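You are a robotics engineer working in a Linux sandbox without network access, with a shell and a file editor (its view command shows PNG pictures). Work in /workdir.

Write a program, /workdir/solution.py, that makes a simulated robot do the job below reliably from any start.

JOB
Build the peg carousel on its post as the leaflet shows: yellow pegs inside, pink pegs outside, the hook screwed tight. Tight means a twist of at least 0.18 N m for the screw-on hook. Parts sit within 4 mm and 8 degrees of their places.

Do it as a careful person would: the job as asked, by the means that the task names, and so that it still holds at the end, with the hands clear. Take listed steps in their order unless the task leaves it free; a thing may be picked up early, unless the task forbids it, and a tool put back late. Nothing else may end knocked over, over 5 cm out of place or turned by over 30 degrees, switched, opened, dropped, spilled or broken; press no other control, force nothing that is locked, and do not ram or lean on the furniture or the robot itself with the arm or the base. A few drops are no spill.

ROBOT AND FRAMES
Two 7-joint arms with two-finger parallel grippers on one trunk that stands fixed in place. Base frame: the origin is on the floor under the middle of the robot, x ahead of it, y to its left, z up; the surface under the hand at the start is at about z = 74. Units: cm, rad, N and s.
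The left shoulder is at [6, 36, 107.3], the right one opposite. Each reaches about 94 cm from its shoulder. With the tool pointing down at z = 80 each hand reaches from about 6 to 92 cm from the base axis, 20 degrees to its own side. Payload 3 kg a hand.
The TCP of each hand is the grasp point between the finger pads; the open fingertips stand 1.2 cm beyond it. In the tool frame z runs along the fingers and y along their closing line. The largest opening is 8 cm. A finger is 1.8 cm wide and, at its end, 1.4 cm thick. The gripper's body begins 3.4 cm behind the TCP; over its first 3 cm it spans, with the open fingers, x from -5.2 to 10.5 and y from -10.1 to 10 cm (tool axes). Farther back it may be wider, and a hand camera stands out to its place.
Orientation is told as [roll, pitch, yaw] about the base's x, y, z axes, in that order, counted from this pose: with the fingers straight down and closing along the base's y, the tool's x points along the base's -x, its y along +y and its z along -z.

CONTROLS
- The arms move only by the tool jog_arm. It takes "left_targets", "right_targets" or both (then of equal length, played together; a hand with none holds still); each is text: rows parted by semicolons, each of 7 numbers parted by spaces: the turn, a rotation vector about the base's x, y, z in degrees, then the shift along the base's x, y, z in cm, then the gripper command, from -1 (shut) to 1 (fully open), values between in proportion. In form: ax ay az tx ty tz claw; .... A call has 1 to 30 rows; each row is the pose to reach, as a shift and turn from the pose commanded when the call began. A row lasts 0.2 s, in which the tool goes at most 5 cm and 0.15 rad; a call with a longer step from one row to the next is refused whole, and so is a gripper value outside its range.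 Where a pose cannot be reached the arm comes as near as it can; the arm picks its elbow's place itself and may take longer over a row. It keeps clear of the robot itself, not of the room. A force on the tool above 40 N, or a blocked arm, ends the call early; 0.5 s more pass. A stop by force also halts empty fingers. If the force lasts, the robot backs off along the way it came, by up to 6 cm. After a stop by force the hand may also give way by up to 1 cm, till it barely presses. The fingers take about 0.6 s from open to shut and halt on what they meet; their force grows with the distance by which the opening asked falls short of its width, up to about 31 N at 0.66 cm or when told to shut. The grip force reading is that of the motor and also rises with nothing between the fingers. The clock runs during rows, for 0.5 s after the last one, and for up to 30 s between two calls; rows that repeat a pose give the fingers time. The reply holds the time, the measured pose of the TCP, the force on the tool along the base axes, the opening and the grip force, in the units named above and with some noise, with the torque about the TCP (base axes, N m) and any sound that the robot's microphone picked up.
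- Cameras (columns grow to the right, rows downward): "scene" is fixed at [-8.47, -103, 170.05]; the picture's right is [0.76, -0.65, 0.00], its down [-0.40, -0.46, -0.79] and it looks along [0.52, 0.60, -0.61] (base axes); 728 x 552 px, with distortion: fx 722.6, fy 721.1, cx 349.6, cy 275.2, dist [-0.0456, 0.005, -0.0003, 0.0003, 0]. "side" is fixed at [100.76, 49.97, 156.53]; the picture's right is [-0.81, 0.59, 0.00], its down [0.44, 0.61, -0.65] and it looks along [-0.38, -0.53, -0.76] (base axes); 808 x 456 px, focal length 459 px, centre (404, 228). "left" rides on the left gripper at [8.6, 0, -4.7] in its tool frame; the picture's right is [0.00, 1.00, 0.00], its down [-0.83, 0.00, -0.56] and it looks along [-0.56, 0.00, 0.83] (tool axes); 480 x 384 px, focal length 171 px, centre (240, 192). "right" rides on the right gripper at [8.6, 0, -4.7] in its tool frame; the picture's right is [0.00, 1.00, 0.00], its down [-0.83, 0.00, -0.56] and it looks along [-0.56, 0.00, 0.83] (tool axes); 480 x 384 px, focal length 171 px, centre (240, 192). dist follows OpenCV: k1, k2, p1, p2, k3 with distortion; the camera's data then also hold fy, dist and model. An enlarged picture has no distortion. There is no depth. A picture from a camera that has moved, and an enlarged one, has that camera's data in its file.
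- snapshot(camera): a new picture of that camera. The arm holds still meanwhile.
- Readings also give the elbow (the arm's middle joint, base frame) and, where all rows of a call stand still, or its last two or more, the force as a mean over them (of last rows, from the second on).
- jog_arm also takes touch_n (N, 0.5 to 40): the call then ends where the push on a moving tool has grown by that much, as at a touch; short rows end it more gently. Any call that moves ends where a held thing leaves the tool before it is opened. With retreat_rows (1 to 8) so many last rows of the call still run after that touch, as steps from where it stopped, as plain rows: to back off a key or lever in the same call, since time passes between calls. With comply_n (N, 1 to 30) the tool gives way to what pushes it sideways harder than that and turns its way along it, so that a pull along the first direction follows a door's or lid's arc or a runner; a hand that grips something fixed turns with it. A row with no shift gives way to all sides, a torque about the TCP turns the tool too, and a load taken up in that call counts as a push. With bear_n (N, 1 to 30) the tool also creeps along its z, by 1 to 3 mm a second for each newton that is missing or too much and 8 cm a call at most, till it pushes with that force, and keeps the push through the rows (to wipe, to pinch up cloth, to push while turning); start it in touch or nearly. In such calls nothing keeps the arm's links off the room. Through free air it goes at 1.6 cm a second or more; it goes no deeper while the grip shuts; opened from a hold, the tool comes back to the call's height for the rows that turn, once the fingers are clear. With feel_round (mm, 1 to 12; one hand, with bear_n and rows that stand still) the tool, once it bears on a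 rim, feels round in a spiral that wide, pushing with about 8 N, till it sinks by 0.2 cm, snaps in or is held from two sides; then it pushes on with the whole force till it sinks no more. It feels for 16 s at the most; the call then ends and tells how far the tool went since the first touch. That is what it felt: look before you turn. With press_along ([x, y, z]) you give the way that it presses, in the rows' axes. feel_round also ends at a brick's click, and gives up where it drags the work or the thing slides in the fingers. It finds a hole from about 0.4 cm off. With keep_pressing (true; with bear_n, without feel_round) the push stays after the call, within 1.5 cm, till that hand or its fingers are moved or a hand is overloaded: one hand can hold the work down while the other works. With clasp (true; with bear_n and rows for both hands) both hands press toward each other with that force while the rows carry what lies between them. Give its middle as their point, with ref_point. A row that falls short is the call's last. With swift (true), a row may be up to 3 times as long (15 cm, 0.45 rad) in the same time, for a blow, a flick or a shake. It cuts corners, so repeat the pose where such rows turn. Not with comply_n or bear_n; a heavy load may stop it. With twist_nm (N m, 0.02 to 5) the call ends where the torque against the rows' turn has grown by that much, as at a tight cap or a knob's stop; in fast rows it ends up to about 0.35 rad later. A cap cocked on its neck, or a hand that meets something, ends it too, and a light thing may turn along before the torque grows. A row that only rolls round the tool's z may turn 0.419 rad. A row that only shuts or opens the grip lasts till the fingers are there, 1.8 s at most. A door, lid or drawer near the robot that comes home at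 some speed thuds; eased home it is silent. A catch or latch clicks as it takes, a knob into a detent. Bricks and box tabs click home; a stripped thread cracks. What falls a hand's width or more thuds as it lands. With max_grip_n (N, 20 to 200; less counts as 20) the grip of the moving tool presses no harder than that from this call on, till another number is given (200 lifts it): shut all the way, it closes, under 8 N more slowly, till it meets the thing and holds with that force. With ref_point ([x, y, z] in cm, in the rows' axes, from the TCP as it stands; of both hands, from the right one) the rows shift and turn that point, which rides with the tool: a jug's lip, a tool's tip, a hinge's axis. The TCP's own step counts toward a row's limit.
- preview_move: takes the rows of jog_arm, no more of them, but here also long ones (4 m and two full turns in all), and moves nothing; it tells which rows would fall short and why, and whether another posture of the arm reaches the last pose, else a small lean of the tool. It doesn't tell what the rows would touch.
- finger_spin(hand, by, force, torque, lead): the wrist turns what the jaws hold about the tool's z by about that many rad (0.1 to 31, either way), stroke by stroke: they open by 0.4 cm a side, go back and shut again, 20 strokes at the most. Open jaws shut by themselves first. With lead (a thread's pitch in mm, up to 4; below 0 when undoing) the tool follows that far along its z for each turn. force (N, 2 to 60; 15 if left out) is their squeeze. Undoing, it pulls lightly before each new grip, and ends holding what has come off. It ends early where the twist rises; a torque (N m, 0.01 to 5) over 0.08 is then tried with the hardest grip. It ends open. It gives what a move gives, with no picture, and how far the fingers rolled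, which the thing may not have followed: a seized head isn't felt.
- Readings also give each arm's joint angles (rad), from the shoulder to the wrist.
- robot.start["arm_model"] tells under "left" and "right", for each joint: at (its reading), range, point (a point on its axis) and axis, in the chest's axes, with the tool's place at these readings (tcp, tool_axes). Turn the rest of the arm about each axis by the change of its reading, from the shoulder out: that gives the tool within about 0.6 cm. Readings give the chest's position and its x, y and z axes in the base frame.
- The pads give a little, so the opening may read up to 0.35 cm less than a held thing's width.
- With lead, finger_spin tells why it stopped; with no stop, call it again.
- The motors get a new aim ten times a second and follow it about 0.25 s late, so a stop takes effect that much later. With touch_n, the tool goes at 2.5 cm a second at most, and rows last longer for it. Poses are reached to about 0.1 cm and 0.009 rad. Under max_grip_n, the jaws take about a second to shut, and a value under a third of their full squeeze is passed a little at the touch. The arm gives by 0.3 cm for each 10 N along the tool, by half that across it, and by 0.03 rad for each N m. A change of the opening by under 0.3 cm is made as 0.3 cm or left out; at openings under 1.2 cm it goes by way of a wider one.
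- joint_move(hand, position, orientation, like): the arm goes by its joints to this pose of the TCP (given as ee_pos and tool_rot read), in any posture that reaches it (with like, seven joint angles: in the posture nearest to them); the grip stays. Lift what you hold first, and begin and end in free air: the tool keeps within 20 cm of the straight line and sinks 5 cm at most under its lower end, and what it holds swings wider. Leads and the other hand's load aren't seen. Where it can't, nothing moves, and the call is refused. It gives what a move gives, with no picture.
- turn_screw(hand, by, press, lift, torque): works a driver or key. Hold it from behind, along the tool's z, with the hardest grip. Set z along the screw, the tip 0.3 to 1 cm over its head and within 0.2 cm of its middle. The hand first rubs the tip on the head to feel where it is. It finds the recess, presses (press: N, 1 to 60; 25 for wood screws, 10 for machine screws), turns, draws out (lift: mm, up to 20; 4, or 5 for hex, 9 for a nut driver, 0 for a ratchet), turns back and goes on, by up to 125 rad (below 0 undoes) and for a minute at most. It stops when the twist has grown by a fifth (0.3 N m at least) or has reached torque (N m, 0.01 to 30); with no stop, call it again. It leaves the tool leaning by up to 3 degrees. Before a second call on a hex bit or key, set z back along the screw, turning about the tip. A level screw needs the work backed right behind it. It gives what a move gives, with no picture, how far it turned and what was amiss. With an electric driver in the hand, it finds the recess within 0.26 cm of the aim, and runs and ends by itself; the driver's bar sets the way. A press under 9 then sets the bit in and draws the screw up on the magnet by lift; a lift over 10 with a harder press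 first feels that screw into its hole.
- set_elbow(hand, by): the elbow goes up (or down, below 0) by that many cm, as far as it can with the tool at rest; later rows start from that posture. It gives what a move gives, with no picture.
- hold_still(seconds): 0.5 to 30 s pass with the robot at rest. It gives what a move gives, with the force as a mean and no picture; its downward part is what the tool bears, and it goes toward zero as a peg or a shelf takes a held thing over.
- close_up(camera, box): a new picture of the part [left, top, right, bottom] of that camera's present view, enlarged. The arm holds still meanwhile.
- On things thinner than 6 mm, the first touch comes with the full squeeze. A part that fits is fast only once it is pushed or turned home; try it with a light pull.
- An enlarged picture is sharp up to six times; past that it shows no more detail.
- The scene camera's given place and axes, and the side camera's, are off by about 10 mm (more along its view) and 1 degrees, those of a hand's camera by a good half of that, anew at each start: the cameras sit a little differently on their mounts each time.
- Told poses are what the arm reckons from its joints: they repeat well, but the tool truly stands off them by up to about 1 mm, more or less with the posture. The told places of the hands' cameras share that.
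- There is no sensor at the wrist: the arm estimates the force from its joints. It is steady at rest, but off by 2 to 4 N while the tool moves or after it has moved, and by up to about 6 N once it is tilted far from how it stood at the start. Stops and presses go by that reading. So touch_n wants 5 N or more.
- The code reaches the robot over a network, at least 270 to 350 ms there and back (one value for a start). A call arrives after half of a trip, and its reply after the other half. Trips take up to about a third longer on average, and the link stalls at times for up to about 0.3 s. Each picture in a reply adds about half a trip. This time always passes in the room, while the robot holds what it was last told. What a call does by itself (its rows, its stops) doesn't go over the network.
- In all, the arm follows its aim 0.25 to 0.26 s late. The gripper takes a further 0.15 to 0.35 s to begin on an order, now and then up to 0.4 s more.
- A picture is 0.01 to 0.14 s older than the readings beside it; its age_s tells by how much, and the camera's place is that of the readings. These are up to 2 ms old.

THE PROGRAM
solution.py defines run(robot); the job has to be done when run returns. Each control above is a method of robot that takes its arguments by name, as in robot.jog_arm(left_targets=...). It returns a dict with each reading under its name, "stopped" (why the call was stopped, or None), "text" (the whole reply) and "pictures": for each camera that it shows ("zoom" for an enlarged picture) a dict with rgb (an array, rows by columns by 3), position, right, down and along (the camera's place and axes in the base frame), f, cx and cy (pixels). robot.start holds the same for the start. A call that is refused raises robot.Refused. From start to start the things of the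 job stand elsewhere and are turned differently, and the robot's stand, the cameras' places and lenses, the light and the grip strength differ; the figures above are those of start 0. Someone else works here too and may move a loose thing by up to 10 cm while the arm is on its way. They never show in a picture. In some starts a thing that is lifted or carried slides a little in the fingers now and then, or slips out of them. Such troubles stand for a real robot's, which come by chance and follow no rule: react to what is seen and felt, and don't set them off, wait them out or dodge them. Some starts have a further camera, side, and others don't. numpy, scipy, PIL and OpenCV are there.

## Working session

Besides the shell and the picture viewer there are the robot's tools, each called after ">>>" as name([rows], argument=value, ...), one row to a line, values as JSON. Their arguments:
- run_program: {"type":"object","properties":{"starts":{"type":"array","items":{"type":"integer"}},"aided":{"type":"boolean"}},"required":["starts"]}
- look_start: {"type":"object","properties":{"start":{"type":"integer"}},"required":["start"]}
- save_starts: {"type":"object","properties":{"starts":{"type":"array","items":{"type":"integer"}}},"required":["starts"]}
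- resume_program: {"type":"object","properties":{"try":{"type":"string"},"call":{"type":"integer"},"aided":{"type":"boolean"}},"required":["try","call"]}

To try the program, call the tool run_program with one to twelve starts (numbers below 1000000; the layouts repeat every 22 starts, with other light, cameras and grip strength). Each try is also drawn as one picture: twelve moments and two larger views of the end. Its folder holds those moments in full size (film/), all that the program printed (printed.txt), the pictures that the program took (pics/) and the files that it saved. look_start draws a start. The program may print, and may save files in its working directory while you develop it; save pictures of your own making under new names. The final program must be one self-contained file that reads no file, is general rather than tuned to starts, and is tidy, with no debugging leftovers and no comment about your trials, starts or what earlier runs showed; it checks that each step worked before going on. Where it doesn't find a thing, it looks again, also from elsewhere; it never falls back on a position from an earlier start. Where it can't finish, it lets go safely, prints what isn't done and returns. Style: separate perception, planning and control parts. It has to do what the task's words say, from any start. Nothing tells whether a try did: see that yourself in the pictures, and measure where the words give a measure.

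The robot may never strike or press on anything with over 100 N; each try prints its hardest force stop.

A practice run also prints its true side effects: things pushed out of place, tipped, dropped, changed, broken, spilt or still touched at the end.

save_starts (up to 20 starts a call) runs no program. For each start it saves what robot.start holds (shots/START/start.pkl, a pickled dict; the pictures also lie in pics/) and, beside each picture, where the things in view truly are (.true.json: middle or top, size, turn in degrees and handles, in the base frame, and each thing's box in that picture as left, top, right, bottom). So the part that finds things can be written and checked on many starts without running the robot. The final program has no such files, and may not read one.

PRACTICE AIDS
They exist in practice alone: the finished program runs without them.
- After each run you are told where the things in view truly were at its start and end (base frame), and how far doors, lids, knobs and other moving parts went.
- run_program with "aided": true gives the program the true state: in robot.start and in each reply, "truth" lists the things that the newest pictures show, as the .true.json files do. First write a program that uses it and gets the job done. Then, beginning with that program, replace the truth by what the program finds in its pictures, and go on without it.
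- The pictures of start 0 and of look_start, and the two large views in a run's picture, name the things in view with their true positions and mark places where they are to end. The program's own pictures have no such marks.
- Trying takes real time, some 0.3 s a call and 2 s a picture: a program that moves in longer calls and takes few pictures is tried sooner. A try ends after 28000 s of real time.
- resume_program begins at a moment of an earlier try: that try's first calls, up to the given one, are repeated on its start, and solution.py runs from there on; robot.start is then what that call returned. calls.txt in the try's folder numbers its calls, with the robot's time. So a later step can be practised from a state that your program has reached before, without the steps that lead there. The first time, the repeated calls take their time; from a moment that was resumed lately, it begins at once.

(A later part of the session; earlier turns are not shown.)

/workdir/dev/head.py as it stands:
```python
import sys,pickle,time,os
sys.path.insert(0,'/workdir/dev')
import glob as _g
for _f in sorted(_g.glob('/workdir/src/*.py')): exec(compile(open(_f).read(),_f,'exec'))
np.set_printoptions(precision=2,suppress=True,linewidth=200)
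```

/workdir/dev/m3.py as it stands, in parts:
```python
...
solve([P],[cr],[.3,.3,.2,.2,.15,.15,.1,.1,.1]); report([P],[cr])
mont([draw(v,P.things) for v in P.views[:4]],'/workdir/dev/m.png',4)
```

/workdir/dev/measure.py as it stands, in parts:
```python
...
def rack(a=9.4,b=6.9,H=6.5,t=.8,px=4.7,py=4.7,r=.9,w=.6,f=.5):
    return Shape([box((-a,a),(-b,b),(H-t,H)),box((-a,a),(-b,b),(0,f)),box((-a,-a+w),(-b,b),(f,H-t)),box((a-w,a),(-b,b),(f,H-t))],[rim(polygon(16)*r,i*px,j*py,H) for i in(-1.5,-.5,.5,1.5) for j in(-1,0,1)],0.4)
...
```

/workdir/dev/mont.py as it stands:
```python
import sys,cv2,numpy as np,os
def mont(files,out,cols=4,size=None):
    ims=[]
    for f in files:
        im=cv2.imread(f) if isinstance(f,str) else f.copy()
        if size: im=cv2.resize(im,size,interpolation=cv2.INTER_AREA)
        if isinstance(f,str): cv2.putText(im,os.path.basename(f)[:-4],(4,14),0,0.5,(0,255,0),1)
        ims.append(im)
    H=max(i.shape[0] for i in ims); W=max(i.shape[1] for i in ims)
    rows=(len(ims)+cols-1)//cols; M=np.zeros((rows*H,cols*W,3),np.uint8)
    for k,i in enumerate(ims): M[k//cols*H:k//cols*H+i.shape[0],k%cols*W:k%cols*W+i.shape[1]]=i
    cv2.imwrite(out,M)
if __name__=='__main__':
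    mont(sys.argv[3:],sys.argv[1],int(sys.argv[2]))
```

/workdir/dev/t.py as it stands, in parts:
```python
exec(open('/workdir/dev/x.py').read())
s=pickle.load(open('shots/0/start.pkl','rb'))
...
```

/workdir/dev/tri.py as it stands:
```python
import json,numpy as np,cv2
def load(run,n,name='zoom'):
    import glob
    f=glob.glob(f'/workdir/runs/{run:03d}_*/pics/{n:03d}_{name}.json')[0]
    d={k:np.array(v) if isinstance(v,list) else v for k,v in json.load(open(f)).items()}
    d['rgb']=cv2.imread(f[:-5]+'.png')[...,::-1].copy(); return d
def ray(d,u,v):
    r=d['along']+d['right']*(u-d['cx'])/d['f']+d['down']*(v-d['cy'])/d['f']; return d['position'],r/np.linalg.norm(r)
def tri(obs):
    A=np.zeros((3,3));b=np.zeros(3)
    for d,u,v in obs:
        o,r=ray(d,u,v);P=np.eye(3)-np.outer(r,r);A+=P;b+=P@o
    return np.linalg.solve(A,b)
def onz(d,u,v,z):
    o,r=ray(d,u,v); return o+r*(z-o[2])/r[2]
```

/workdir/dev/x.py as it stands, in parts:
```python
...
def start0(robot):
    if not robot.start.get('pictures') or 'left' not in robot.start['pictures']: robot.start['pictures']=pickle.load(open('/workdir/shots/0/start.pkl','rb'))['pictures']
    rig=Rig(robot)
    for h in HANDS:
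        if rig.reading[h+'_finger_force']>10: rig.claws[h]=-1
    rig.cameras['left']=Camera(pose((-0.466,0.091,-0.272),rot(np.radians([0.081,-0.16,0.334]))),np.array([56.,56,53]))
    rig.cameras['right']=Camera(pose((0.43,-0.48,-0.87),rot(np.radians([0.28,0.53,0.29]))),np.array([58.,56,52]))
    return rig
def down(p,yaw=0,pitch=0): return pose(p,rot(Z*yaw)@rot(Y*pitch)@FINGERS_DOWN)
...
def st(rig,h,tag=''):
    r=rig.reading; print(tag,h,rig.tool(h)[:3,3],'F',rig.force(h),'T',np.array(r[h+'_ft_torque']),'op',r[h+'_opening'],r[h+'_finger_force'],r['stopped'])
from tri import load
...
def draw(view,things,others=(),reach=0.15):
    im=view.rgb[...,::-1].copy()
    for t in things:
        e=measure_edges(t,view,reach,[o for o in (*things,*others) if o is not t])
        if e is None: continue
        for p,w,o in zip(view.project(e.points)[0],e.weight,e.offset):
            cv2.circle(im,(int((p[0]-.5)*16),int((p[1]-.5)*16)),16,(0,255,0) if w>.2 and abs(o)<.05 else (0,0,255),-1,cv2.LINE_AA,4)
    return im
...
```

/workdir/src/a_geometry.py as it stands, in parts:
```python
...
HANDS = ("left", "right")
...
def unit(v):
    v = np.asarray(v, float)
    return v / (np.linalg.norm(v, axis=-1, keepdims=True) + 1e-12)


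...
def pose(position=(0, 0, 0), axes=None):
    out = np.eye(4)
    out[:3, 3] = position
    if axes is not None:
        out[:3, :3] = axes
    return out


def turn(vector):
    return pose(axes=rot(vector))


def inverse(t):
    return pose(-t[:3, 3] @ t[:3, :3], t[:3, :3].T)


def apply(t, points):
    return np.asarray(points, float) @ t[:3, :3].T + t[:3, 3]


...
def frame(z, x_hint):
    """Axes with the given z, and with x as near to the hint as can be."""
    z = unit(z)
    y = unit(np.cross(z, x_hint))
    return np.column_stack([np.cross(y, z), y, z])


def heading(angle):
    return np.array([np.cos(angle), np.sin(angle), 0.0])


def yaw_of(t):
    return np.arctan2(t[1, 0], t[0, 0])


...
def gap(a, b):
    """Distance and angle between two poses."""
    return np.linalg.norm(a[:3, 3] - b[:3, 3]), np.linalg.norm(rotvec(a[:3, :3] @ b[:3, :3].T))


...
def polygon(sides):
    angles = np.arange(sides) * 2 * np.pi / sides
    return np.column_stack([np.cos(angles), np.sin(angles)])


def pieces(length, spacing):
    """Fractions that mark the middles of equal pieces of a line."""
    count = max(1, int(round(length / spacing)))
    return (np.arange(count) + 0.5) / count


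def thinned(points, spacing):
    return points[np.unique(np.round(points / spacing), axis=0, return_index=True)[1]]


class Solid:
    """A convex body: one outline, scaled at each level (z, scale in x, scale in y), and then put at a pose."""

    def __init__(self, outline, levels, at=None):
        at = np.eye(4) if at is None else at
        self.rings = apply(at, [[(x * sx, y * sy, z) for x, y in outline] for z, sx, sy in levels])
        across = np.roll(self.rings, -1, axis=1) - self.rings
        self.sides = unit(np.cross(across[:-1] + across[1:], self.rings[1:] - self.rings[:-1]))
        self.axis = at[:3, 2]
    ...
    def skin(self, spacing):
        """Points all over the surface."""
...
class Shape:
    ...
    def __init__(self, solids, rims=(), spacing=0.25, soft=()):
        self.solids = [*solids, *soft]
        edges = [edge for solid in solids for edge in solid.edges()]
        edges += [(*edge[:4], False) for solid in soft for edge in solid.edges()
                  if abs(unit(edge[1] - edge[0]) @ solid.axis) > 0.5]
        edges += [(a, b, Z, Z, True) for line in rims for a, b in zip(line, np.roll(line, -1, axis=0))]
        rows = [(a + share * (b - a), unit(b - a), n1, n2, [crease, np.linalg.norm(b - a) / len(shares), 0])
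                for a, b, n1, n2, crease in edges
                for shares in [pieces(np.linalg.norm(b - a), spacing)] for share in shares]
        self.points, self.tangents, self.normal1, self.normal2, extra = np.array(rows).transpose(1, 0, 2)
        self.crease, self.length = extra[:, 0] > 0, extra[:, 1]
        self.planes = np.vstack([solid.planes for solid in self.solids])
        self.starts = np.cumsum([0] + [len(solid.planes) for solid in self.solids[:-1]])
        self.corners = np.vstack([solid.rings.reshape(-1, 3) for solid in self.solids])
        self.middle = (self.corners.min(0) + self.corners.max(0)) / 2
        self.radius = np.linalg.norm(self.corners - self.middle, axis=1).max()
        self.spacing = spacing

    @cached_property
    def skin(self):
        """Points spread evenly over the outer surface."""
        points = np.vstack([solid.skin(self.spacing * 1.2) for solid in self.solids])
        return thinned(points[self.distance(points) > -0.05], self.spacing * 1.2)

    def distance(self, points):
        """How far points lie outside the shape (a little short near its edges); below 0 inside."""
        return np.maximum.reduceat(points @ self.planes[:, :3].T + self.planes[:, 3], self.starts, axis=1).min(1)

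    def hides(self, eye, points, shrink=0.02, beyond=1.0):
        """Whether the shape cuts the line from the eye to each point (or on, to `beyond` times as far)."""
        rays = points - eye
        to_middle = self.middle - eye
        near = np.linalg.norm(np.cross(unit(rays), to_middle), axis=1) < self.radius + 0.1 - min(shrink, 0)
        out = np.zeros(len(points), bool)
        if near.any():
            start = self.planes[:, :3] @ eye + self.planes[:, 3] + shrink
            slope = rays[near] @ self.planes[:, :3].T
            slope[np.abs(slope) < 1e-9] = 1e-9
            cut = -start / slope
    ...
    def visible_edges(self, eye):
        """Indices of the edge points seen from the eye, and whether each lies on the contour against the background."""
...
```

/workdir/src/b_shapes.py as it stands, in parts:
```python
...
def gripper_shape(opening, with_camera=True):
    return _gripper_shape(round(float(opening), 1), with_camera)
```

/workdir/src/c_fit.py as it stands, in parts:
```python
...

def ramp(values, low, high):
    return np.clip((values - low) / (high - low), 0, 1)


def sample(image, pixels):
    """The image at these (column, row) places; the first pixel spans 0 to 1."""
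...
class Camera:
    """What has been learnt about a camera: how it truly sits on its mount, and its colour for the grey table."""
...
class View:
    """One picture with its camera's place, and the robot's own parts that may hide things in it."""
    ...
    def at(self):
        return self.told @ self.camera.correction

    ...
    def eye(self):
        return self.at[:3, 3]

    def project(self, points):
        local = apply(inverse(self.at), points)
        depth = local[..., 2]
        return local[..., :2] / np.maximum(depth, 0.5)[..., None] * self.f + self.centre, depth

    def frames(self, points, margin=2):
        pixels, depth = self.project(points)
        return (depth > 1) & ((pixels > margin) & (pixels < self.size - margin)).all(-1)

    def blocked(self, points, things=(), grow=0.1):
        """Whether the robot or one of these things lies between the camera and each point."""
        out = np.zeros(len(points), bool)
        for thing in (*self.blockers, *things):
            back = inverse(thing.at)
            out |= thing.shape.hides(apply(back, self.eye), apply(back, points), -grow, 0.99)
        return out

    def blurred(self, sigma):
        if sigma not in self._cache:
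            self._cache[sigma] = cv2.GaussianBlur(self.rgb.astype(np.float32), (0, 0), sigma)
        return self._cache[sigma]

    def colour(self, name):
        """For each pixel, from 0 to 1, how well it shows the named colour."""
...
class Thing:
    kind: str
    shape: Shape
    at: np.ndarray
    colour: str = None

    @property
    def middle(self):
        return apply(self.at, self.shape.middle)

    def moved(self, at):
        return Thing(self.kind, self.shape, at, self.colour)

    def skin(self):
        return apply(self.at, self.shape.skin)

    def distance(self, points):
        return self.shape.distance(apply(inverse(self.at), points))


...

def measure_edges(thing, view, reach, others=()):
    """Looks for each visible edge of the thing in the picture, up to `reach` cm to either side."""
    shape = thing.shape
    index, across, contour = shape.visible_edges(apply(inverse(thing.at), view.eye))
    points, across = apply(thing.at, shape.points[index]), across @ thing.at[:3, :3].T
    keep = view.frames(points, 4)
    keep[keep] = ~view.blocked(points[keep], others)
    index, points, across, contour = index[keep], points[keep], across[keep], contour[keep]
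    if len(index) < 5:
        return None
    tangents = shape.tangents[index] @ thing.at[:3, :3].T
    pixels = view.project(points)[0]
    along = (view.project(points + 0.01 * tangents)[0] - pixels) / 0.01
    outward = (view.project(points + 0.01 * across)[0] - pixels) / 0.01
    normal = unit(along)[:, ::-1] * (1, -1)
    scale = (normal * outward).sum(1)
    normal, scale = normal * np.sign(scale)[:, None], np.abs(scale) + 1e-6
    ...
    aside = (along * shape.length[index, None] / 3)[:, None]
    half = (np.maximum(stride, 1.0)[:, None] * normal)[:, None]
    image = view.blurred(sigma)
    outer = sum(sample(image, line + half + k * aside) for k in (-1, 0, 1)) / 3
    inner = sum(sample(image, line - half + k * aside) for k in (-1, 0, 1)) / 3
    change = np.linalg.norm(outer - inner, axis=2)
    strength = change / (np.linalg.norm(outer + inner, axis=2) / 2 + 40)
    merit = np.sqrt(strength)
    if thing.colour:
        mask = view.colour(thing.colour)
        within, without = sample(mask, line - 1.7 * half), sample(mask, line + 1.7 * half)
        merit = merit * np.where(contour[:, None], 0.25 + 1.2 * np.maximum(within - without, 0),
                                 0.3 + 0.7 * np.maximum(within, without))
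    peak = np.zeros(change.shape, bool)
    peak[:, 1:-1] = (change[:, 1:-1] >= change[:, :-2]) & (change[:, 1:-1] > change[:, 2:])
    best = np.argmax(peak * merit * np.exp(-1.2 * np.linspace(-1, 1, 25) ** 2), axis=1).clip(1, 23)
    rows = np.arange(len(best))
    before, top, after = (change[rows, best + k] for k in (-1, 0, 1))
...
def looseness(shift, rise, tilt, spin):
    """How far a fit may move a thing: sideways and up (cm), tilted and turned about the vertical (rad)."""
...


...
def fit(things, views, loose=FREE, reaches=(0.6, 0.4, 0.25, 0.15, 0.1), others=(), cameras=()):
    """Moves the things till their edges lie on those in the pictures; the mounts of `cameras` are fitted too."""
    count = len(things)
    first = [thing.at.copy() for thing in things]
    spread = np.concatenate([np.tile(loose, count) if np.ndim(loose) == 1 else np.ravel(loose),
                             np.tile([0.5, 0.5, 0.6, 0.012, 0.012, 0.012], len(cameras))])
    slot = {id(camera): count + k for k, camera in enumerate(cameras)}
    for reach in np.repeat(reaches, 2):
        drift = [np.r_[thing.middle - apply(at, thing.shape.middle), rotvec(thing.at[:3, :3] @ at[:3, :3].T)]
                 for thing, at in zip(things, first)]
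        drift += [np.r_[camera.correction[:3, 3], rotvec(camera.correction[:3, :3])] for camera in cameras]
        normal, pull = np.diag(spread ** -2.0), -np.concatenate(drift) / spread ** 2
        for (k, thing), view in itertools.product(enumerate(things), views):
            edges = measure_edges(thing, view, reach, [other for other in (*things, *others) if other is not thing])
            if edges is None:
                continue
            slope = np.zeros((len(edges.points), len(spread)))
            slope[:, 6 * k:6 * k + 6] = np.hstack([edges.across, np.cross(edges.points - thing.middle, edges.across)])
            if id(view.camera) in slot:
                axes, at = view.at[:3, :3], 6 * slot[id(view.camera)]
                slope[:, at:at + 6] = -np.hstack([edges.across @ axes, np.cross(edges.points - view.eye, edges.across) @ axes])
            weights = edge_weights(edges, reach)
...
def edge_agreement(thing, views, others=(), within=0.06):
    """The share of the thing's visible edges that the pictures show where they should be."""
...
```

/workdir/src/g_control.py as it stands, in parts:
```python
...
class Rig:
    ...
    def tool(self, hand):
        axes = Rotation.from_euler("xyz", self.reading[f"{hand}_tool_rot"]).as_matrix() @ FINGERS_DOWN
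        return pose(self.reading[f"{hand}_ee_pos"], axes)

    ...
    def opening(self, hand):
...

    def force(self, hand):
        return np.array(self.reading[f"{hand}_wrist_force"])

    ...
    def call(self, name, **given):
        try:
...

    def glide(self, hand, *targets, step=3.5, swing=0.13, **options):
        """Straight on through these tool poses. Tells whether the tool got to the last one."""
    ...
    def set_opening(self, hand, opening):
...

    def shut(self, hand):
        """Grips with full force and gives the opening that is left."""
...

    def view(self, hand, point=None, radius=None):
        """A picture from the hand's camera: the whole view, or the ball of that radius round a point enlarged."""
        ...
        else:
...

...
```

```bash
cd /workdir; tail -4 runs/015_start0/calls.txt | tr '\n' ';'
cat > solution.py <<'E'
exec(open('/workdir/dev/x.py').read())
def run(robot):
    rig=start0(robot); h='left'; z=89.02; yaw=-140
    rig.set_opening(h,6.5)
    K=Thing('hook',HOOK,pose((63,-15.05,z),rot(Z*np.radians(yaw))),None)
    for k in range(10):
        rig.glide(h,down((63.02,-15.05,z+6.7),np.radians(-140)))
        rig.jog(h,[(0,0,22.5*(i+1),0,0,0,rig.claws[h]) for i in range(8)])
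        K.at=pose((63,-15.05,z),rot(Z*np.radians(-140+180*k)))
        v=rig.view(h,(63,-15,z+3),5); fit([K],[v],looseness(.2,.3,.01,.1),reaches=(.25,.15,.1)); print(k,K.at[:3,3],'%.0f'%np.degrees(yaw_of(K.at)),'%.2f'%edge_agreement(K,[v]))
        rig.shut(h); st(rig,h,'shut')
        if k<4: rig.jog(h,[(0,0,-9*(i+1),0,0,-.125*(i+1)/20,-1) for i in range(20)],twist_nm=.25); st(rig,h,k)
        else:
          for j in range(6):
            rig.jog(h,[(0,0,-3*(i+1),0,0,-.125*(i+1)/60,-1) for i in range(10)],twist_nm=.25); print('  ',rig.reading[h+'_ft_torque'][2],rig.reading[h+'_wrist_force'][2],rig.opening(h),'%.1f'%np.degrees(rig.reading[h+'_tool_rot'][2]),end=';')
            if rig.stopped: break
          print()
        if rig.stopped:
            print(rig.stopped,[l for l in rig.reading['text'].split('\n') if 'sound' in l or 'hear' in l])
            for j in range(3): rig.call('hold_still',seconds=1); st(rig,h)
            break
        z-=.125; rig.set_opening(h,6.5)
    print(rig.reading['text'][-500:])
E
```

```text
116 202.9 s jog_arm;117 204.7 s jog_arm;118 206.4 s jog_arm;119 206.8 s close_up;
```

>>> resume_program(try="015_start0", call=119)

```text
start 0: the program ran to its end; ended at 297 s after 38 calls; force stops 0; side effects: pc hook is still touched; picture: runs/016_start0/film.png
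truly, at the start (base frame, cm): carousel hub middle [46.0, 14.9, 77.7], turned -71.0 degrees; carousel arm middle [58.8, -22.2, 75.4], turned 120.0 degrees; carousel arm middle [50.6, -37.9, 75.4], turned -92.0 degrees; carousel arm middle [75.6, -19.2, 75.4], turned -79.0 degrees; carousel arm middle [85.7, -52.7, 75.4], turned -55.0 degrees; carousel arm middle [71.7, -38.9, 75.4], turned 104.0 degrees; carousel arm middle [46.5, -11.7, 75.4], turned -175.0 degrees; swivel peg middle [50.8, 3.7, 74.8], turned -8.0 degrees; swivel peg middle [56.1, 5.1, 74.8], turned -170.0 degrees; swivel peg middle [63.2, -2.2, 74.8], turned 109.0 degrees; swivel peg middle [57.2, -6.6, 74.8], turned -180.0 degrees; swivel peg middle [79.9, -4.8, 74.8], turned 101.0 degrees; swivel peg middle [82.0, -15.6, 74.8], turned 140.0 degrees; swivel peg middle [74.5, -4.4, 74.9], turned 5.0 degrees; swivel peg middle [79.8, 25.9, 74.8], turned 148.0 degrees; swivel peg middle [69.8, -16.2, 74.9], turned -33.0 degrees
truly, at the end (base frame, cm): carousel hub middle [63.0, -15.0, 86.2], turned -93.0 degrees; carousel arm middle [58.8, -22.2, 75.4], turned 120.0 degrees; carousel arm middle [62.5, -24.3, 86.8], turned -92.0 degrees; carousel arm middle [75.6, -19.2, 75.4], turned -79.0 degrees; carousel arm middle [85.7, -52.7, 75.4], turned -55.0 degrees; carousel arm middle [71.7, -38.9, 75.4], turned 104.0 degrees; carousel arm middle [46.5, -11.7, 75.4], turned -175.0 degrees; swivel peg middle [50.8, 3.7, 74.8], turned -8.0 degrees; swivel peg middle [56.1, 5.1, 74.8], turned -170.0 degrees; swivel peg middle [63.2, -2.2, 74.8], turned 109.0 degrees; swivel peg middle [57.2, -6.6, 74.8], turned -180.0 degrees; swivel peg middle [79.9, -4.8, 74.8], turned 101.0 degrees; swivel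 peg middle [82.0, -15.6, 74.8], turned 140.0 degrees; swivel peg middle [74.5, -4.4, 74.9], turned 5.0 degrees; swivel peg middle [79.8, 25.9, 74.8], turned 148.0 degrees; swivel peg middle [69.8, -16.2, 74.9], turned -33.0 degrees
0 [ 62.93 -15.08  89.05] -139 0.91
shut left [ 63.04 -15.11  95.7 ] F [-0.1  0.   0.7] T [0.06 0.07 0.11] op 0.76 31.1 None
0 left [ 62.99 -15.1   95.59] F [0.6 1.  0.5] T [-0.08  0.17  0.13] op 0.76 30.7 None
1 [ 62.91 -15.05  88.92] 40 0.91
shut left [ 63.08 -15.06  95.62] F [ 0.3 -0.1  0.4] T [ 0.03  0.15 -0.05] op 0.76 31.2 None
1 left [ 63.02 -15.05  95.5 ] F [-0.8  0.5  0.9] T [-0.02  0.03 -0.05] op 0.76 31.1 None
2 [ 62.91 -15.01  88.76] -140 0.92
shut left [ 63.05 -15.09  95.51] F [-0.5  0.2  0.7] T [0.   0.07 0.02] op 0.76 30.9 None
2 left [ 63.08 -15.02  95.35] F [-0.8  1.2  0.9] T [-0.11  0.08 -0.02] op 0.76 31.3 None
3 [ 62.94 -15.03  88.66] 41 0.92
shut left [ 63.06 -15.05  95.32] F [0.4 0.3 0.4] T [ 0.04  0.17 -0.03] op 0.76 31.1 None
3 left [ 63.01 -15.02  95.18] F [-0.8  0.2  1.2] T [-0.05  0.09 -0.06] op 0.76 30.5 None
4 [ 62.92 -14.99  88.5 ] -139 0.91
shut left [ 63.04 -15.08  95.24] F [-1.   0.2  0.3] T [0.02 0.02 0.06] op 0.76 31.3 None
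   -0.06 0.2 0.76 9.8;   0.03 0.9 0.76 -20.2;   0.0 0.4 0.76 -50.3;   0.05 0.1 0.76 -79.9;   -0.08 -0.3 0.76 -109.9;   0.1 -0.1 0.76 -128.2;
stopped in row 7 (left hand): the torque grew by the amount asked; the commanded pose is now the measured one []
 left [ 63.05 -14.99  95.11] F [ 0.  -0.1  0. ] T [-0.02  0.08  0.11] op 0.76 31.4 None
 left [ 63.05 -14.99  95.11] F [ 0.  -0.1  0. ] T [-0.01  0.07  0.1 ] op 0.76 31.6 None
 left [ 63.05 -14.99  95.11] F [-0.1 -0.1  0. ] T [0.01 0.07 0.12] op 0.76 31.4 None
98, 1.121, -0.323, 1.204, -1.37]
left_elbow: [30.19, 19.69, 121.89]
right_ee_pos: [40.01, -42.0, 109.99]
right_tool_rot: [0.002, 0.0, 0.002]
right_wrist_force: [1.9, 0.5, 0.7]
right_mean force: [1.79, 0.56, 0.74]
right_ft_torque: [-0.12, 0.27, 0.04]
right_opening: 5.01
right_finger_force: 0.1
right_joint angles: [-0.197, -0.665, 0.019, 2.615, 0.014, 1.192, -0.188]
right_elbow: [-6.7, -33.3, 137.31]
chest position: [0.0, 0.0, 107.31]
chest axes: [[1.0, 0.0, 0.0], [0.0, 1.0, 0.0], [0.0, 0.0, 1.0]]
```

```bash
cd /workdir; tail -2 runs/016_start0/calls.txt | tr '\n' ';'; cat > solution.py <<'E'
exec(open('/workdir/dev/x.py').read())
def run(robot):
    rig=start0(robot); h='left'
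    def rd(tag): print(tag,'%.1f'%np.degrees(rig.reading[h+'_tool_rot'][2]),rig.reading[h+'_ft_torque'][2],rig.opening(h),rig.reading[h+'_finger_force'],rig.reading[h+'_wrist_force'][2],rig.stopped or '',[l for l in rig.reading['text'].split('\n') if not l.startswith(('left_','right_','chest','t:'))] or '',end=' | ')
    for j in range(30):
        rig.jog(h,[(0,0,-1,0,0,0,-1),(0,0,-2,0,0,0,-1)]); rd(j)
        if j%3==2: print()
    rig.view(h,(63,-15,91),5)
    rig.set_opening(h,6.5); rd('open'); rig.view(h,(63,-15,91),5)
E
```

```text
156 295.2 s hold_still;157 297.1 s hold_still;
```

>>> resume_program(try="016_start0", call=157)

```text
start 0: the program ran to its end; ended at 339 s after 33 calls; force stops 0; side effects: none; picture: runs/017_start0/film.png
truly, at the start (base frame, cm): carousel hub middle [46.0, 14.9, 77.7], turned -71.0 degrees; carousel arm middle [58.8, -22.2, 75.4], turned 120.0 degrees; carousel arm middle [50.6, -37.9, 75.4], turned -92.0 degrees; carousel arm middle [75.6, -19.2, 75.4], turned -79.0 degrees; carousel arm middle [85.7, -52.7, 75.4], turned -55.0 degrees; carousel arm middle [71.7, -38.9, 75.4], turned 104.0 degrees; carousel arm middle [46.5, -11.7, 75.4], turned -175.0 degrees; swivel peg middle [50.8, 3.7, 74.8], turned -8.0 degrees; swivel peg middle [56.1, 5.1, 74.8], turned -170.0 degrees; swivel peg middle [63.2, -2.2, 74.8], turned 109.0 degrees; swivel peg middle [57.2, -6.6, 74.8], turned -180.0 degrees; swivel peg middle [79.9, -4.8, 74.8], turned 101.0 degrees; swivel peg middle [82.0, -15.6, 74.8], turned 140.0 degrees; swivel peg middle [74.5, -4.4, 74.9], turned 5.0 degrees; swivel peg middle [79.8, 25.9, 74.8], turned 148.0 degrees; swivel peg middle [69.8, -16.2, 74.9], turned -33.0 degrees
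truly, at the end (base frame, cm): carousel hub middle [63.0, -15.0, 86.2], turned -86.0 degrees; carousel arm middle [58.8, -22.2, 75.4], turned 120.0 degrees; carousel arm middle [63.6, -24.2, 86.9], turned -85.0 degrees; carousel arm middle [75.6, -19.2, 75.4], turned -79.0 degrees; carousel arm middle [85.7, -52.7, 75.4], turned -55.0 degrees; carousel arm middle [71.7, -38.9, 75.4], turned 104.0 degrees; carousel arm middle [46.5, -11.7, 75.4], turned -175.0 degrees; swivel peg middle [50.8, 3.7, 74.8], turned -8.0 degrees; swivel peg middle [56.1, 5.1, 74.8], turned -170.0 degrees; swivel peg middle [63.2, -2.2, 74.8], turned 109.0 degrees; swivel peg middle [57.2, -6.6, 74.8], turned -180.0 degrees; swivel peg middle [79.9, -4.8, 74.8], turned 101.0 degrees; swivel peg middle [82.0, -15.6, 74.8], turned 140.0 degrees; swivel peg middle [74.5, -4.4, 74.9], turned 5.0 degrees; swivel peg middle [79.8, 25.9, 74.8], turned 148.0 degrees; swivel peg middle [69.8, -16.2, 74.9], turned -33.0 degrees
| 
6 -142.4 0.1 0.76 31.3 -0.5  ["left joints allow a turn about the tool's z of: [2.094, -4.014]"] | 7 -144.3 0.04 0.76 30.6 -0.4  ["left joints allow a turn about the tool's z of: [2.094, -4.014]"] | 8 -146.2 0.1 0.76 31.2 0.1  ["left joints allow a turn about the tool's z of: [2.094, -4.014]"] | 
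9 -148.3 -0.05 0.76 30.0 0.6  ["left joints allow a turn about the tool's z of: [2.094, -4.014]"] | 10 -150.3 0.03 0.76 30.8 0.4  ["left joints allow a turn about the tool's z of: [2.094, -4.014]"] | 11 -152.1 0.06 0.76 31.2 0.2  ["left joints allow a turn about the tool's z of: [1.92, -4.189]"] | 
12 -154.2 0.13 0.76 30.6 -0.1  ["left joints allow a turn about the tool's z of: [1.92, -4.189]"] | 13 -155.9 0.18 0.76 30.9 0.2  ["left joints allow a turn about the tool's z of: [1.92, -4.189]"] | 14 -158.0 0.24 0.76 31.4 -0.3  ["left joints allow a turn about the tool's z of: [1.92, -4.189]"] | 
15 -159.9 0.26 0.78 31.3 -0.6  ["left joints allow a turn about the tool's z of: [1.92, -4.189]"] | 16 -161.8 0.28 0.78 30.8 -0.1  ["left joints allow a turn about the tool's z of: [1.745, -4.363]"] | 17 -163.5 0.34 0.78 30.6 0.5  ["left joints allow a turn about the tool's z of: [1.745, -4.363]"] | 
18 -165.5 0.36 0.78 30.9 0.8  ["left joints allow a turn about the tool's z of: [1.745, -4.363]"] | 19 -167.3 0.48 0.78 31.1 0.7  ["left joints allow a turn about the tool's z of: [1.745, -4.363]"] | 20 -169.5 0.5 0.81 31.0 0.4  ["left joints allow a turn about the tool's z of: [1.745, -4.363]"] | 
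21 -171.3 0.51 0.83 31.1 0.9  ["left joints allow a turn about the tool's z of: [1.571, -4.538]"] | 22 -173.2 0.56 0.85 30.3 1.1  ["left joints allow a turn about the tool's z of: [1.571, -4.538]"] | 23 -175.1 0.67 0.9 31.1 1.4  ["left joints allow a turn about the tool's z of: [1.571, -4.538]"] | 
24 -177.1 0.72 0.94 31.0 1.4  ["left joints allow a turn about the tool's z of: [1.571, -4.538]"] | 25 -179.0 0.76 0.99 31.2 0.5  ["left joints allow a turn about the tool's z of: [1.571, -4.538]"] | 26 178.9 0.72 1.06 30.7 0.9  ["left joints allow a turn about the tool's z of: [1.396, -4.712]"] | 
27 176.8 0.74 1.1 31.4 1.1  ["left joints allow a turn about the tool's z of: [1.396, -4.712]"] | 28 174.9 0.66 1.15 31.0 0.7  ["left joints allow a turn about the tool's z of: [1.396, -4.712]"] | 29 172.7 0.67 1.2 30.9 1.2  ["left joints allow a turn about the tool's z of: [1.396, -4.712]"] | 
open 171.6 -0.11 6.46 0.0 1.3  ["left joints allow a turn about the tool's z of: [1.396, -4.712]"] |
```

```bash
cd /workdir
python3 - <<'E'
s=open('src/c_fit.py').read()
s=s.replace('''    def blurred(self, sigma):''','''    def look_up(self, image, poses, points, layers=0):
        """The image's value at each point for each pose; the image has a border that stands for all beyond it."""
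        local = (inverse(self.at) @ poses)[:, :3].astype(np.float32)
        x, y, z = (local[:, i, :3] @ points.T.astype(np.float32) + local[:, i, 3:] for i in range(3))
        scale = np.float32(self.f) / np.maximum(z, 0.5)
        columns = (x * scale + np.float32(self.centre[0] + 1)).clip(0, self.size[0] + 1).astype(np.int32)
        rows = (y * scale + np.float32(self.centre[1] + 1)).clip(0, self.size[1] + 1).astype(np.int32)
        return image.reshape(-1, *image.shape[-2:])[layers, rows, columns]

    def on_level(self, pixels, height):
        """Where the rays through these pixels meet a level plane."""
        rays = np.column_stack([(pixels - self.centre) / self.f, np.ones(len(pixels))]) @ self.at[:3, :3].T
        return self.eye + rays * ((height - self.eye[2]) / np.minimum(rays[:, 2], -0.02))[:, None]

    def cover(self, things, grow=0):
        """The pixels that these things take up, widened by some pixels."""
        mask = np.zeros(self.rgb.shape[:2], np.uint8)
        for thing in things:
            for solid in thing.shape.solids:
                pixels, depth = self.project(apply(thing.at, solid.rings.reshape(-1, 3)))
                if (depth > 0.5).sum() > 2:
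                    hull = cv2.convexHull((pixels[depth > 0] - 0.5).clip(-4000, 4000).astype(np.float32))
                    cv2.fillConvexPoly(mask, np.round(hull * 4).astype(np.int32), 1, shift=2)
        return cv2.dilate(mask, np.ones((2 * grow + 1,) * 2, np.uint8)) > 0

    def edge_maps(self, slack):
        """For each of eight directions, from 0 to 1, whether an edge runs across it within `slack` pixels."""
        if ("edges", slack) not in self._cache:
            image = self.blurred(1.4 if slack > 2 else 0.7)
            level = np.linalg.norm(image, axis=2) + 40
            across, down = (cv2.Sobel(image, cv2.CV_32F, k, 1 - k, scale=0.25) for k in (1, 0))
            xx, xy, yy = ((a * b).sum(2) for a, b in ((across, across), (across, down), (down, down)))
            strength = ramp(np.sqrt(np.sqrt(xx + yy) / level), 0.12, 0.3)
            disc = cv2.getStructuringElement(cv2.MORPH_ELLIPSE, (2 * slack + 1,) * 2)
            maps = []
            for c, s in polygon(16)[:8].astype(np.float32):
                aligned = ramp((c * c * xx + 2 * c * s * xy + s * s * yy) / (xx + yy + 1e-6), 0.7, 0.92)
                maps.append(np.pad(cv2.dilate(cv2.blur(strength * aligned, (3, 3)), disc), 1, constant_values=0.3))
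            self._cache["edges", slack] = np.array(maps, np.float32)
        return self._cache["edges", slack]

    def forget_workings(self):
        self._cache.clear()

    def blurred(self, sigma):''')
s=s.replace('''    colour: str = None

    @property''','''    colour: str = None
    views: list = field(default_factory=list)

    @property''')
s=s.replace("    if thing.colour:\n        mask","    if thing.colour in VIVID:\n        mask")
s=s.replace('''def ramp(values''','''VIVID = ("blue", "pink", "yellow")


def ramp(values''',1)
s=s.replace('''def measure_edges(thing, view, reach, others=()):
    """Looks for each visible edge of the thing in the picture, up to `reach` cm to either side."""
    shape = thing.shape
    index, across, contour = shape.visible_edges(apply(inverse(thing.at), view.eye))
    points, across = apply(thing.at, shape.points[index]), across @ thing.at[:3, :3].T
    keep = view.frames(points, 4)
    keep[keep] = ~view.blocked(points[keep], others)
    index, points, across, contour = index[keep], points[keep], across[keep], contour[keep]
''','''def edges_in_view(thing, view, others):
    """The thing's edge points that the picture should show: their indices, places, ways outward and contour flags."""
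    index, across, contour = thing.shape.visible_edges(apply(inverse(thing.at), view.eye))
    points, across = apply(thing.at, thing.shape.points[index]), across @ thing.at[:3, :3].T
    keep = view.frames(points, 4)
    keep[keep] = ~view.blocked(points[keep], others)
    return index[keep], points[keep], across[keep], contour[keep]


def measure_edges(thing, view, reach, others=()):
    """Looks for each visible edge of the thing in the picture, up to `reach` cm to either side."""
    shape = thing.shape
    index, points, across, contour = edges_in_view(thing, view, others)
''')
s=s.replace('''        for (k, thing), view in itertools.product(enumerate(things), views):
''','''        for k, thing, view in ((k, thing, view) for k, thing in enumerate(things) for view in views or thing.views):
''')
s=s.replace('''    """Moves the things till their edges lie on those in the pictures; the mounts of `cameras` are fitted too."""''','''    """Moves the things till their edges lie on those in the views (or in their own); `cameras` are fitted too."""''')
s+='''

def edge_scores(thing, view, poses, slack, others):
    """For many poses near the thing's own, roughly how many of its edges the picture shows within `slack` cm."""
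    index, points, _, _ = edges_in_view(thing, view, others)
    if len(index) < 5:
        return np.zeros(len(poses))
    some = np.argsort(thing.shape.length[index].cumsum() % 1)[:160]
    index, points = index[some], points[some]
    along = view.project(points + 0.01 * thing.shape.tangents[index] @ thing.at[:3, :3].T)[0] - view.project(points)[0]
    layers = np.round(np.arctan2(along[:, 0], -along[:, 1]) * 8 / np.pi).astype(int) % 8
    maps = view.edge_maps(int(np.clip(round(slack * view.f / np.linalg.norm(thing.middle - view.eye)), 0, 8)))
    weights = thing.shape.length[index] / thing.shape.length[index].sum()
    return view.look_up(maps, poses, thing.shape.points[index], layers) @ weights


def poses_round(at, pivot, shift, angle, step, lever):
    """A grid of poses: shifted in the plane of the pivot's x and y, and turned about its z."""
    shifts = step * np.arange(-round(shift / step), round(shift / step) + 1)
    angles = step / lever * np.arange(-round(angle * lever / step), round(angle * lever / step) + 1)
    moves = np.array([turn(Z * a) for a in angles]).repeat(len(shifts) ** 2, axis=0)
    moves[:, :2, 3] = np.tile(list(itertools.product(shifts, shifts)), (len(angles), 1))
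    return pivot @ moves @ (inverse(pivot) @ at)


def distinct(poses, scores, shape, apart, count):
    """Indices of the best poses that differ from each other by more than `apart` cm."""
    order = np.argsort(-scores)[:2000]
    marks = np.einsum("nij,mj->nmi", poses[order, :3, :3], shape.core[:4]) + poses[order, None, :3, 3]
    chosen = []
    while len(order) and len(chosen) < count:
        chosen.append(order[0])
        other = np.linalg.norm(marks - marks[0], axis=2).max(1) > apart
        order, marks = order[other], marks[other]
    return chosen


def locate(thing, views, shift, angle, loose, others=(), pivot=None):
    """Searches round the thing's pose (level, or in a pivot's plane), fits it, and tells how well its edges agree."""
    pivot = pose(thing.middle) if pivot is None else pivot
    step = max(0.14, shift / 9)
    poses = poses_round(thing.at, pivot, shift, angle, step, 0.7 * thing.shape.radius)
    scores = np.mean([edge_scores(thing, view, poses, 0.6 * step, others) for view in views], axis=0)
    if thing.colour in VIVID:
        scores += np.mean([view.look_up(np.pad(view.colour(thing.colour), 1, mode="edge"), poses, thing.shape.core).mean(1)
                           for view in views], axis=0)
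    tries = [thing.moved(at) for at in (thing.at, *poses[distinct(poses, scores, thing.shape, 2.5 * step, 3)])]
    for trial in tries:
        fit([trial], views, loose, (1.8 * step, 0.15, 0.1), others)
    agreements = np.array([edge_agreement(trial, views, others) for trial in tries])
    best = np.argmax(agreements - 0.02 * np.array([gap(trial.at, thing.at)[0] for trial in tries]))
    thing.at = tries[best].at
    return agreements[best]
'''
open('src/c_fit.py','w').write(s)
s=open('src/a_geometry.py').read()
s=s.replace('''    def distance(self, points):
        """How far points lie outside''','''    @cached_property
    def core(self):
        """A few dozen points a little under the surface, spread as widely as can be."""
        points = np.vstack([solid.skin(self.spacing) for solid in self.solids])
        middles = np.vstack([np.tile(solid.rings.mean((0, 1)), (len(solid.skin(self.spacing)), 1)) for solid in self.solids])
        points = points + np.clip(0.5 * (middles - points), -0.2, 0.2)
        for line in self.rims:
            reach = np.linalg.norm(line - line.mean(0), axis=1).max() + 0.2
            points = points[np.linalg.norm((points - line.mean(0))[:, :2], axis=1) > reach]
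        return spread_out(points, 48)

    def distance(self, points):
        """How far points lie outside''')
s=s.replace("        self.solids = [*solids, *soft]\n","        self.solids, self.rims = [*solids, *soft], rims\n")
s=s.replace('''class Solid:''','''def spread_out(points, count):
    """Some of the points, each as far from those before it as can be."""
    distance, chosen = np.linalg.norm(points - points.mean(0), axis=1), []
    for k in range(count):
        chosen.append(points[distance.argmax()])
        distance = np.minimum(distance if k else np.inf, np.linalg.norm(points - chosen[-1], axis=1))
    return np.array(chosen)


class Solid:''',1)
open('src/a_geometry.py','w').write(s)
E
cat > src/d_find.py <<'E'


# ======================================================================================================================
# Perception, part 2: finding the things on the table and keeping track of them
# ======================================================================================================================

TABLE = 74.0
WORKSPACE = np.array([(22.0, -90.0), (108.0, 90.0)])
LYING = looseness(1.0, 0.1, 0.03, 0.3)
LEANING = looseness(1.0, 1.0, 0.3, 0.3)


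def resting(shape, down, play=0.0):
    """The pose on the table with that side of the shape down, after it has tipped by up to `play` along its z."""
    down = unit(down)
    downs = unit(down + np.tan(np.linspace(-play, play, 201))[:, None] * unit(Z - down * down[2]))
    heights = ((shape.corners - shape.middle) @ downs.T).max(0)
    axes = frame(-downs[heights.argmin()], Z if abs(down[2]) < 0.9 else X).T
    return pose(Z * (TABLE + heights.min()) - axes @ shape.middle, axes)


@dataclass(eq=False)
class Kind:
    """How to find things of one kind: how many there are, and the ways in which they may rest on the table."""
    name: str
    shape: Shape
    colour: str
    count: int
    anchor: tuple
    step: float
    headings: np.ndarray
    usual: list
    rare: list = ()

    def poses(self, rests):
        """The resting poses at all headings, with the anchor over the origin."""
        poses = np.array([turn(Z * angle) @ rest for rest in rests for angle in self.headings])
        poses[:, :2, 3] = -(poses[:, :2, :3] @ self.anchor)
        return poses


def all_round(count, share=1.0):
    return np.arange(count) * 2 * np.pi * share / count


@lru_cache(None)
def kinds():
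    def upright(shape):
        return [pose(Z * (TABLE - shape.corners[:, 2].min()))]

    def rolled(shape, angles, lean=0.0):
        return [resting(shape, heading(angle) + lean * Z, 0.45) for angle in angles]

    peg = (1, (0, 0, -2.2), 0.4, all_round(24), rolled(PEG, [np.pi / 2]), [resting(PEG, Z)])[1:]
    return {kind.name: kind for kind in [
        Kind("leaflet", LEAFLET, "white", 1, (1.5, 0, 3), 1.2, np.linspace(-0.25, 0.25, 11), [pose(Z * TABLE)]),
        Kind("rack", RACK, "wood", 1, (0, 2.5, 5), 1.0, all_round(24, 0.5), upright(RACK)),
        Kind("post", POST_FOOT, "wood", 1, (2.5, 2.5, 0.5), 0.6, all_round(24), upright(POST_FOOT)),
        Kind("hub", HUB, "white", 1, (0, 0, 2.7), 0.5, all_round(36), upright(HUB), rolled(HUB, [0, np.pi / 6], 1.0)
             + rolled(HUB, [0], -1.0) + [resting(HUB, heading(np.pi / 6) * 0.55 + Z)]),
        Kind("hook", HOOK, "white", 1, (0, 0, 1.4), 0.45, all_round(30), rolled(HOOK, all_round(8)), upright(HOOK)),
        Kind("arm", ARM, "blue", 6, (8.0, 0, 0.6), 0.5, all_round(48), upright(ARM),
             [resting(ARM, Y), resting(ARM, -Y), resting(ARM, Z + 0.14 * X)]),
        Kind("yellow peg", PEG, "yellow", 6, *peg),
        Kind("pink peg", PEG, "pink", 6, *peg)]}


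def table_grey(view):
    """The camera's colour for the table, which fills most of the picture right below it."""
    places = np.array(list(itertools.product(np.arange(0, 22.0, 0.5), np.arange(-18, 18.0, 0.5), [0])))
    colours = sample(view.blurred(1.4), view.project(places + (*view.eye[:2], TABLE))[0])
    shares = colours / (colours.sum(1, keepdims=True) + 1)
    plain = colours[np.abs(shares - 1 / 3).max(1) < 0.075]
    return np.median(plain[plain.sum(1) <= np.percentile(plain.sum(1), 75)], axis=0)


class Search:
    """The search of one picture for things that the known ones don't explain."""

    def __init__(self, view, known):
        self.view, self.known = view, list(known)
        self.robot = view.cover(view.blockers, 3)
        self.taken = view.cover(known, 2)
        self.printed = view.cover([thing for thing in known if thing.kind == "leaflet"], 3)

    def add(self, thing):
        self.known.append(thing)
        self.taken |= self.view.cover([thing], 2)
        if thing.kind == "leaflet":
            self.printed |= self.view.cover([thing], 3)

    def seeds(self, kind, height):
        free = (self.view.colour(kind.colour) > 0.5) & ~(self.robot | self.taken | self.printed)
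        free = cv2.morphologyEx(free.astype(np.uint8), cv2.MORPH_OPEN, np.ones((2, 2), np.uint8))
        places = self.view.on_level(np.argwhere(free)[:, ::-1] + 0.5, height)
        places = places[((places[:, :2] > WORKSPACE[0]) & (places[:, :2] < WORKSPACE[1])).all(1)]
        places = places[np.linalg.norm(places - self.view.eye, axis=1) < 2.2 * (self.view.eye[2] - TABLE) + 10]
        return thinned(places, kind.step) * (1, 1, 0)

    def best_poses(self, kind, rests, count):
        """The likeliest poses: the thing's colour fills its outline, and the table lies round it."""
        view, unknown = self.view, self.robot | self.taken | self.printed
        inside = np.pad(np.where(unknown, np.float32(0.55), view.colour(kind.colour)), 1, constant_values=0.5)
        table = np.maximum(view.colour("grey"), sum(view.colour(name) for name in VIVID).clip(0, 0.7))
        outside = np.pad(np.where(unknown, np.float32(0.6), table), 1, constant_values=0.5)
        found = []
        for rest in rests:
            seeds = self.seeds(kind, apply(rest, kind.anchor)[2])
            core, ring = visible_core(kind, rest), surround(kind, rest)
            if len(seeds):
                seeds = seeds[view.look_up(nearby(outside, view, kind), pose()[None], seeds + Z * TABLE)[0] > 0.2]
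            for base in kind.poses([rest]) if len(seeds) else ():
                poses = np.tile(base, (len(seeds), 1, 1))
                poses[:, :3, 3] += seeds
                scores = view.look_up(inside, poses, core).mean(1)
                good = scores > 0.58
                found.append((poses[good], scores[good] - 0.6 * (1 - view.look_up(outside, poses[good], ring).mean(1))))
        if not found:
            return []
        poses, scores = (np.concatenate(column) for column in zip(*found))
        best = distinct(poses, scores, kind.shape, 0.45 * kind.shape.radius, count)
        return [(poses[k], scores[k]) for k in best if scores[k] > 0.42]

    def find(self, kind, rests):
        """Further things of that kind, best first."""
        found = []
        while len(found) < kind.count:
            tries = [self.judged(kind, at) for at, _ in self.best_poses(kind, rests, 3 + len(rests))]
            worth, thing = max(tries, key=lambda trial: trial[0], default=(0, None))
            if worth < 0.6:
                break
            self.add(thing)
            found.append(thing)
        return found

    def judged(self, kind, at):
        thing = Thing(kind.name, kind.shape, at, kind.colour, [self.view])
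        others = [other for other in self.known if other.shape.radius > 4.5]
        agreement = locate(thing, [self.view], 1.2 * kind.step, 0.12, LYING, others)
        seen, shown = sighting(thing, self.view, others)
        fresh = 1 - sample(self.taken.astype(np.float32), self.view.project(apply(thing.at, kind.shape.core))[0]).mean()
        return (agreement + shown) / 2 * (seen > 0.45 and fresh > 0.35), thing


def visible_core(kind, rest):
    core = kind.shape.core
    return core[apply(rest, core)[:, 2] < TABLE + 14]


def surround(kind, rest):
    """Points on the table round a resting thing, in its own frame."""
    corners = apply(rest, kind.shape.corners)
    foot = corners[corners[:, 2] < TABLE + 8, :2]
    ways = polygon(24)
    ring = foot[(foot @ ways.T).argmax(0)] + 1.2 * ways
    lengths = np.r_[0, np.linalg.norm(np.roll(ring, -1, axis=0) - ring, axis=1).cumsum()]
    even = [np.interp(pieces(1, 1 / 32) * lengths[-1], lengths, np.r_[line, line[0]]) for line in ring.T]
    ring = np.column_stack([*even, np.full(32, TABLE)])
    return apply(inverse(rest), ring[ring[:, 0] < 0] if kind.name == "leaflet" else ring)


def nearby(image, view, kind):
    """The image's mean over an area a few times the size of the thing."""
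    size = int(3 * min(kind.shape.radius, 9) * view.f / (view.eye[2] - TABLE)) + 1
    return cv2.blur(image, (size, size))


def sighting(thing, view, others):
    """The share of the thing that the view takes in, and the share of that which shows the thing's colour."""
    points = apply(thing.at, thing.shape.core)
    seen = view.frames(points)
    seen[seen] = ~view.blocked(points[seen], [other for other in others if other is not thing])
    return seen.mean(), sample(view.colour(thing.colour), view.project(points[seen])[0]).mean() if seen.any() else 0.0
E
cat > dev/t.py <<'E'
exec(open('/workdir/dev/x.py').read())
import glob,json
ims=[]
st_=sys.argv[1]
cams={h:Camera() for h in HANDS}; first={}
for f in sorted(glob.glob(f'runs/007_start{st_}/pics/0[0-9][0-9]_*t.json'))[2:]:
    h=f.split('_')[-1][:-5]
    d={k:np.array(v) if isinstance(v,list) else v for k,v in json.load(open(f)).items()}; d['rgb']=cv2.imread(f[:-5]+'.png')[...,::-1].copy()
    v=View(d,cams[h]); v.blockers=[Thing('g',gripper_shape(8,False),v.told@inverse(CAMERA_MOUNT))]
    if v.eye[0]>50: continue
    if h not in first: first[h]=1; cams[h].grey=table_grey(v); print(cams[h].grey)
    S=Search(v,[]); out=[]
    for k in kinds().values():
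        t0=time.time(); r=S.find(k,k.usual); out.append('%s %d %.1fs'%(k.name,len(r),time.time()-t0))
    print(out); ims.append(cv2.resize(draw(v,S.known),None,fx=1.5,fy=1.5,interpolation=cv2.INTER_CUBIC)[:430])
mont(ims,'dev/m.png',2)
E
python3 dev/t.py 0
```

```text
[54.53 54.47 50.75]
['leaflet 0 0.4s', 'rack 1 1.2s', 'post 1 0.5s', 'hub 1 1.4s', 'hook 1 2.2s', 'arm 5 2.3s', 'yellow peg 6 1.9s', 'pink peg 4 1.3s']
['leaflet 0 0.3s', 'rack 1 0.9s', 'post 1 0.4s', 'hub 1 1.0s', 'hook 1 1.5s', 'arm 3 1.3s', 'yellow peg 5 1.5s', 'pink peg 5 1.5s']
[51.02 49.55 46.16]
['leaflet 0 0.3s', 'rack 1 0.8s', 'post 1 0.4s', 'hub 1 1.3s', 'hook 1 2.5s', 'arm 4 2.1s', 'yellow peg 6 1.9s', 'pink peg 5 1.6s']
['leaflet 0 0.3s', 'rack 0 1.1s', 'post 1 0.4s', 'hub 1 1.5s', 'hook 1 1.5s', 'arm 5 2.3s', 'yellow peg 4 1.2s', 'pink peg 3 1.0s']
```

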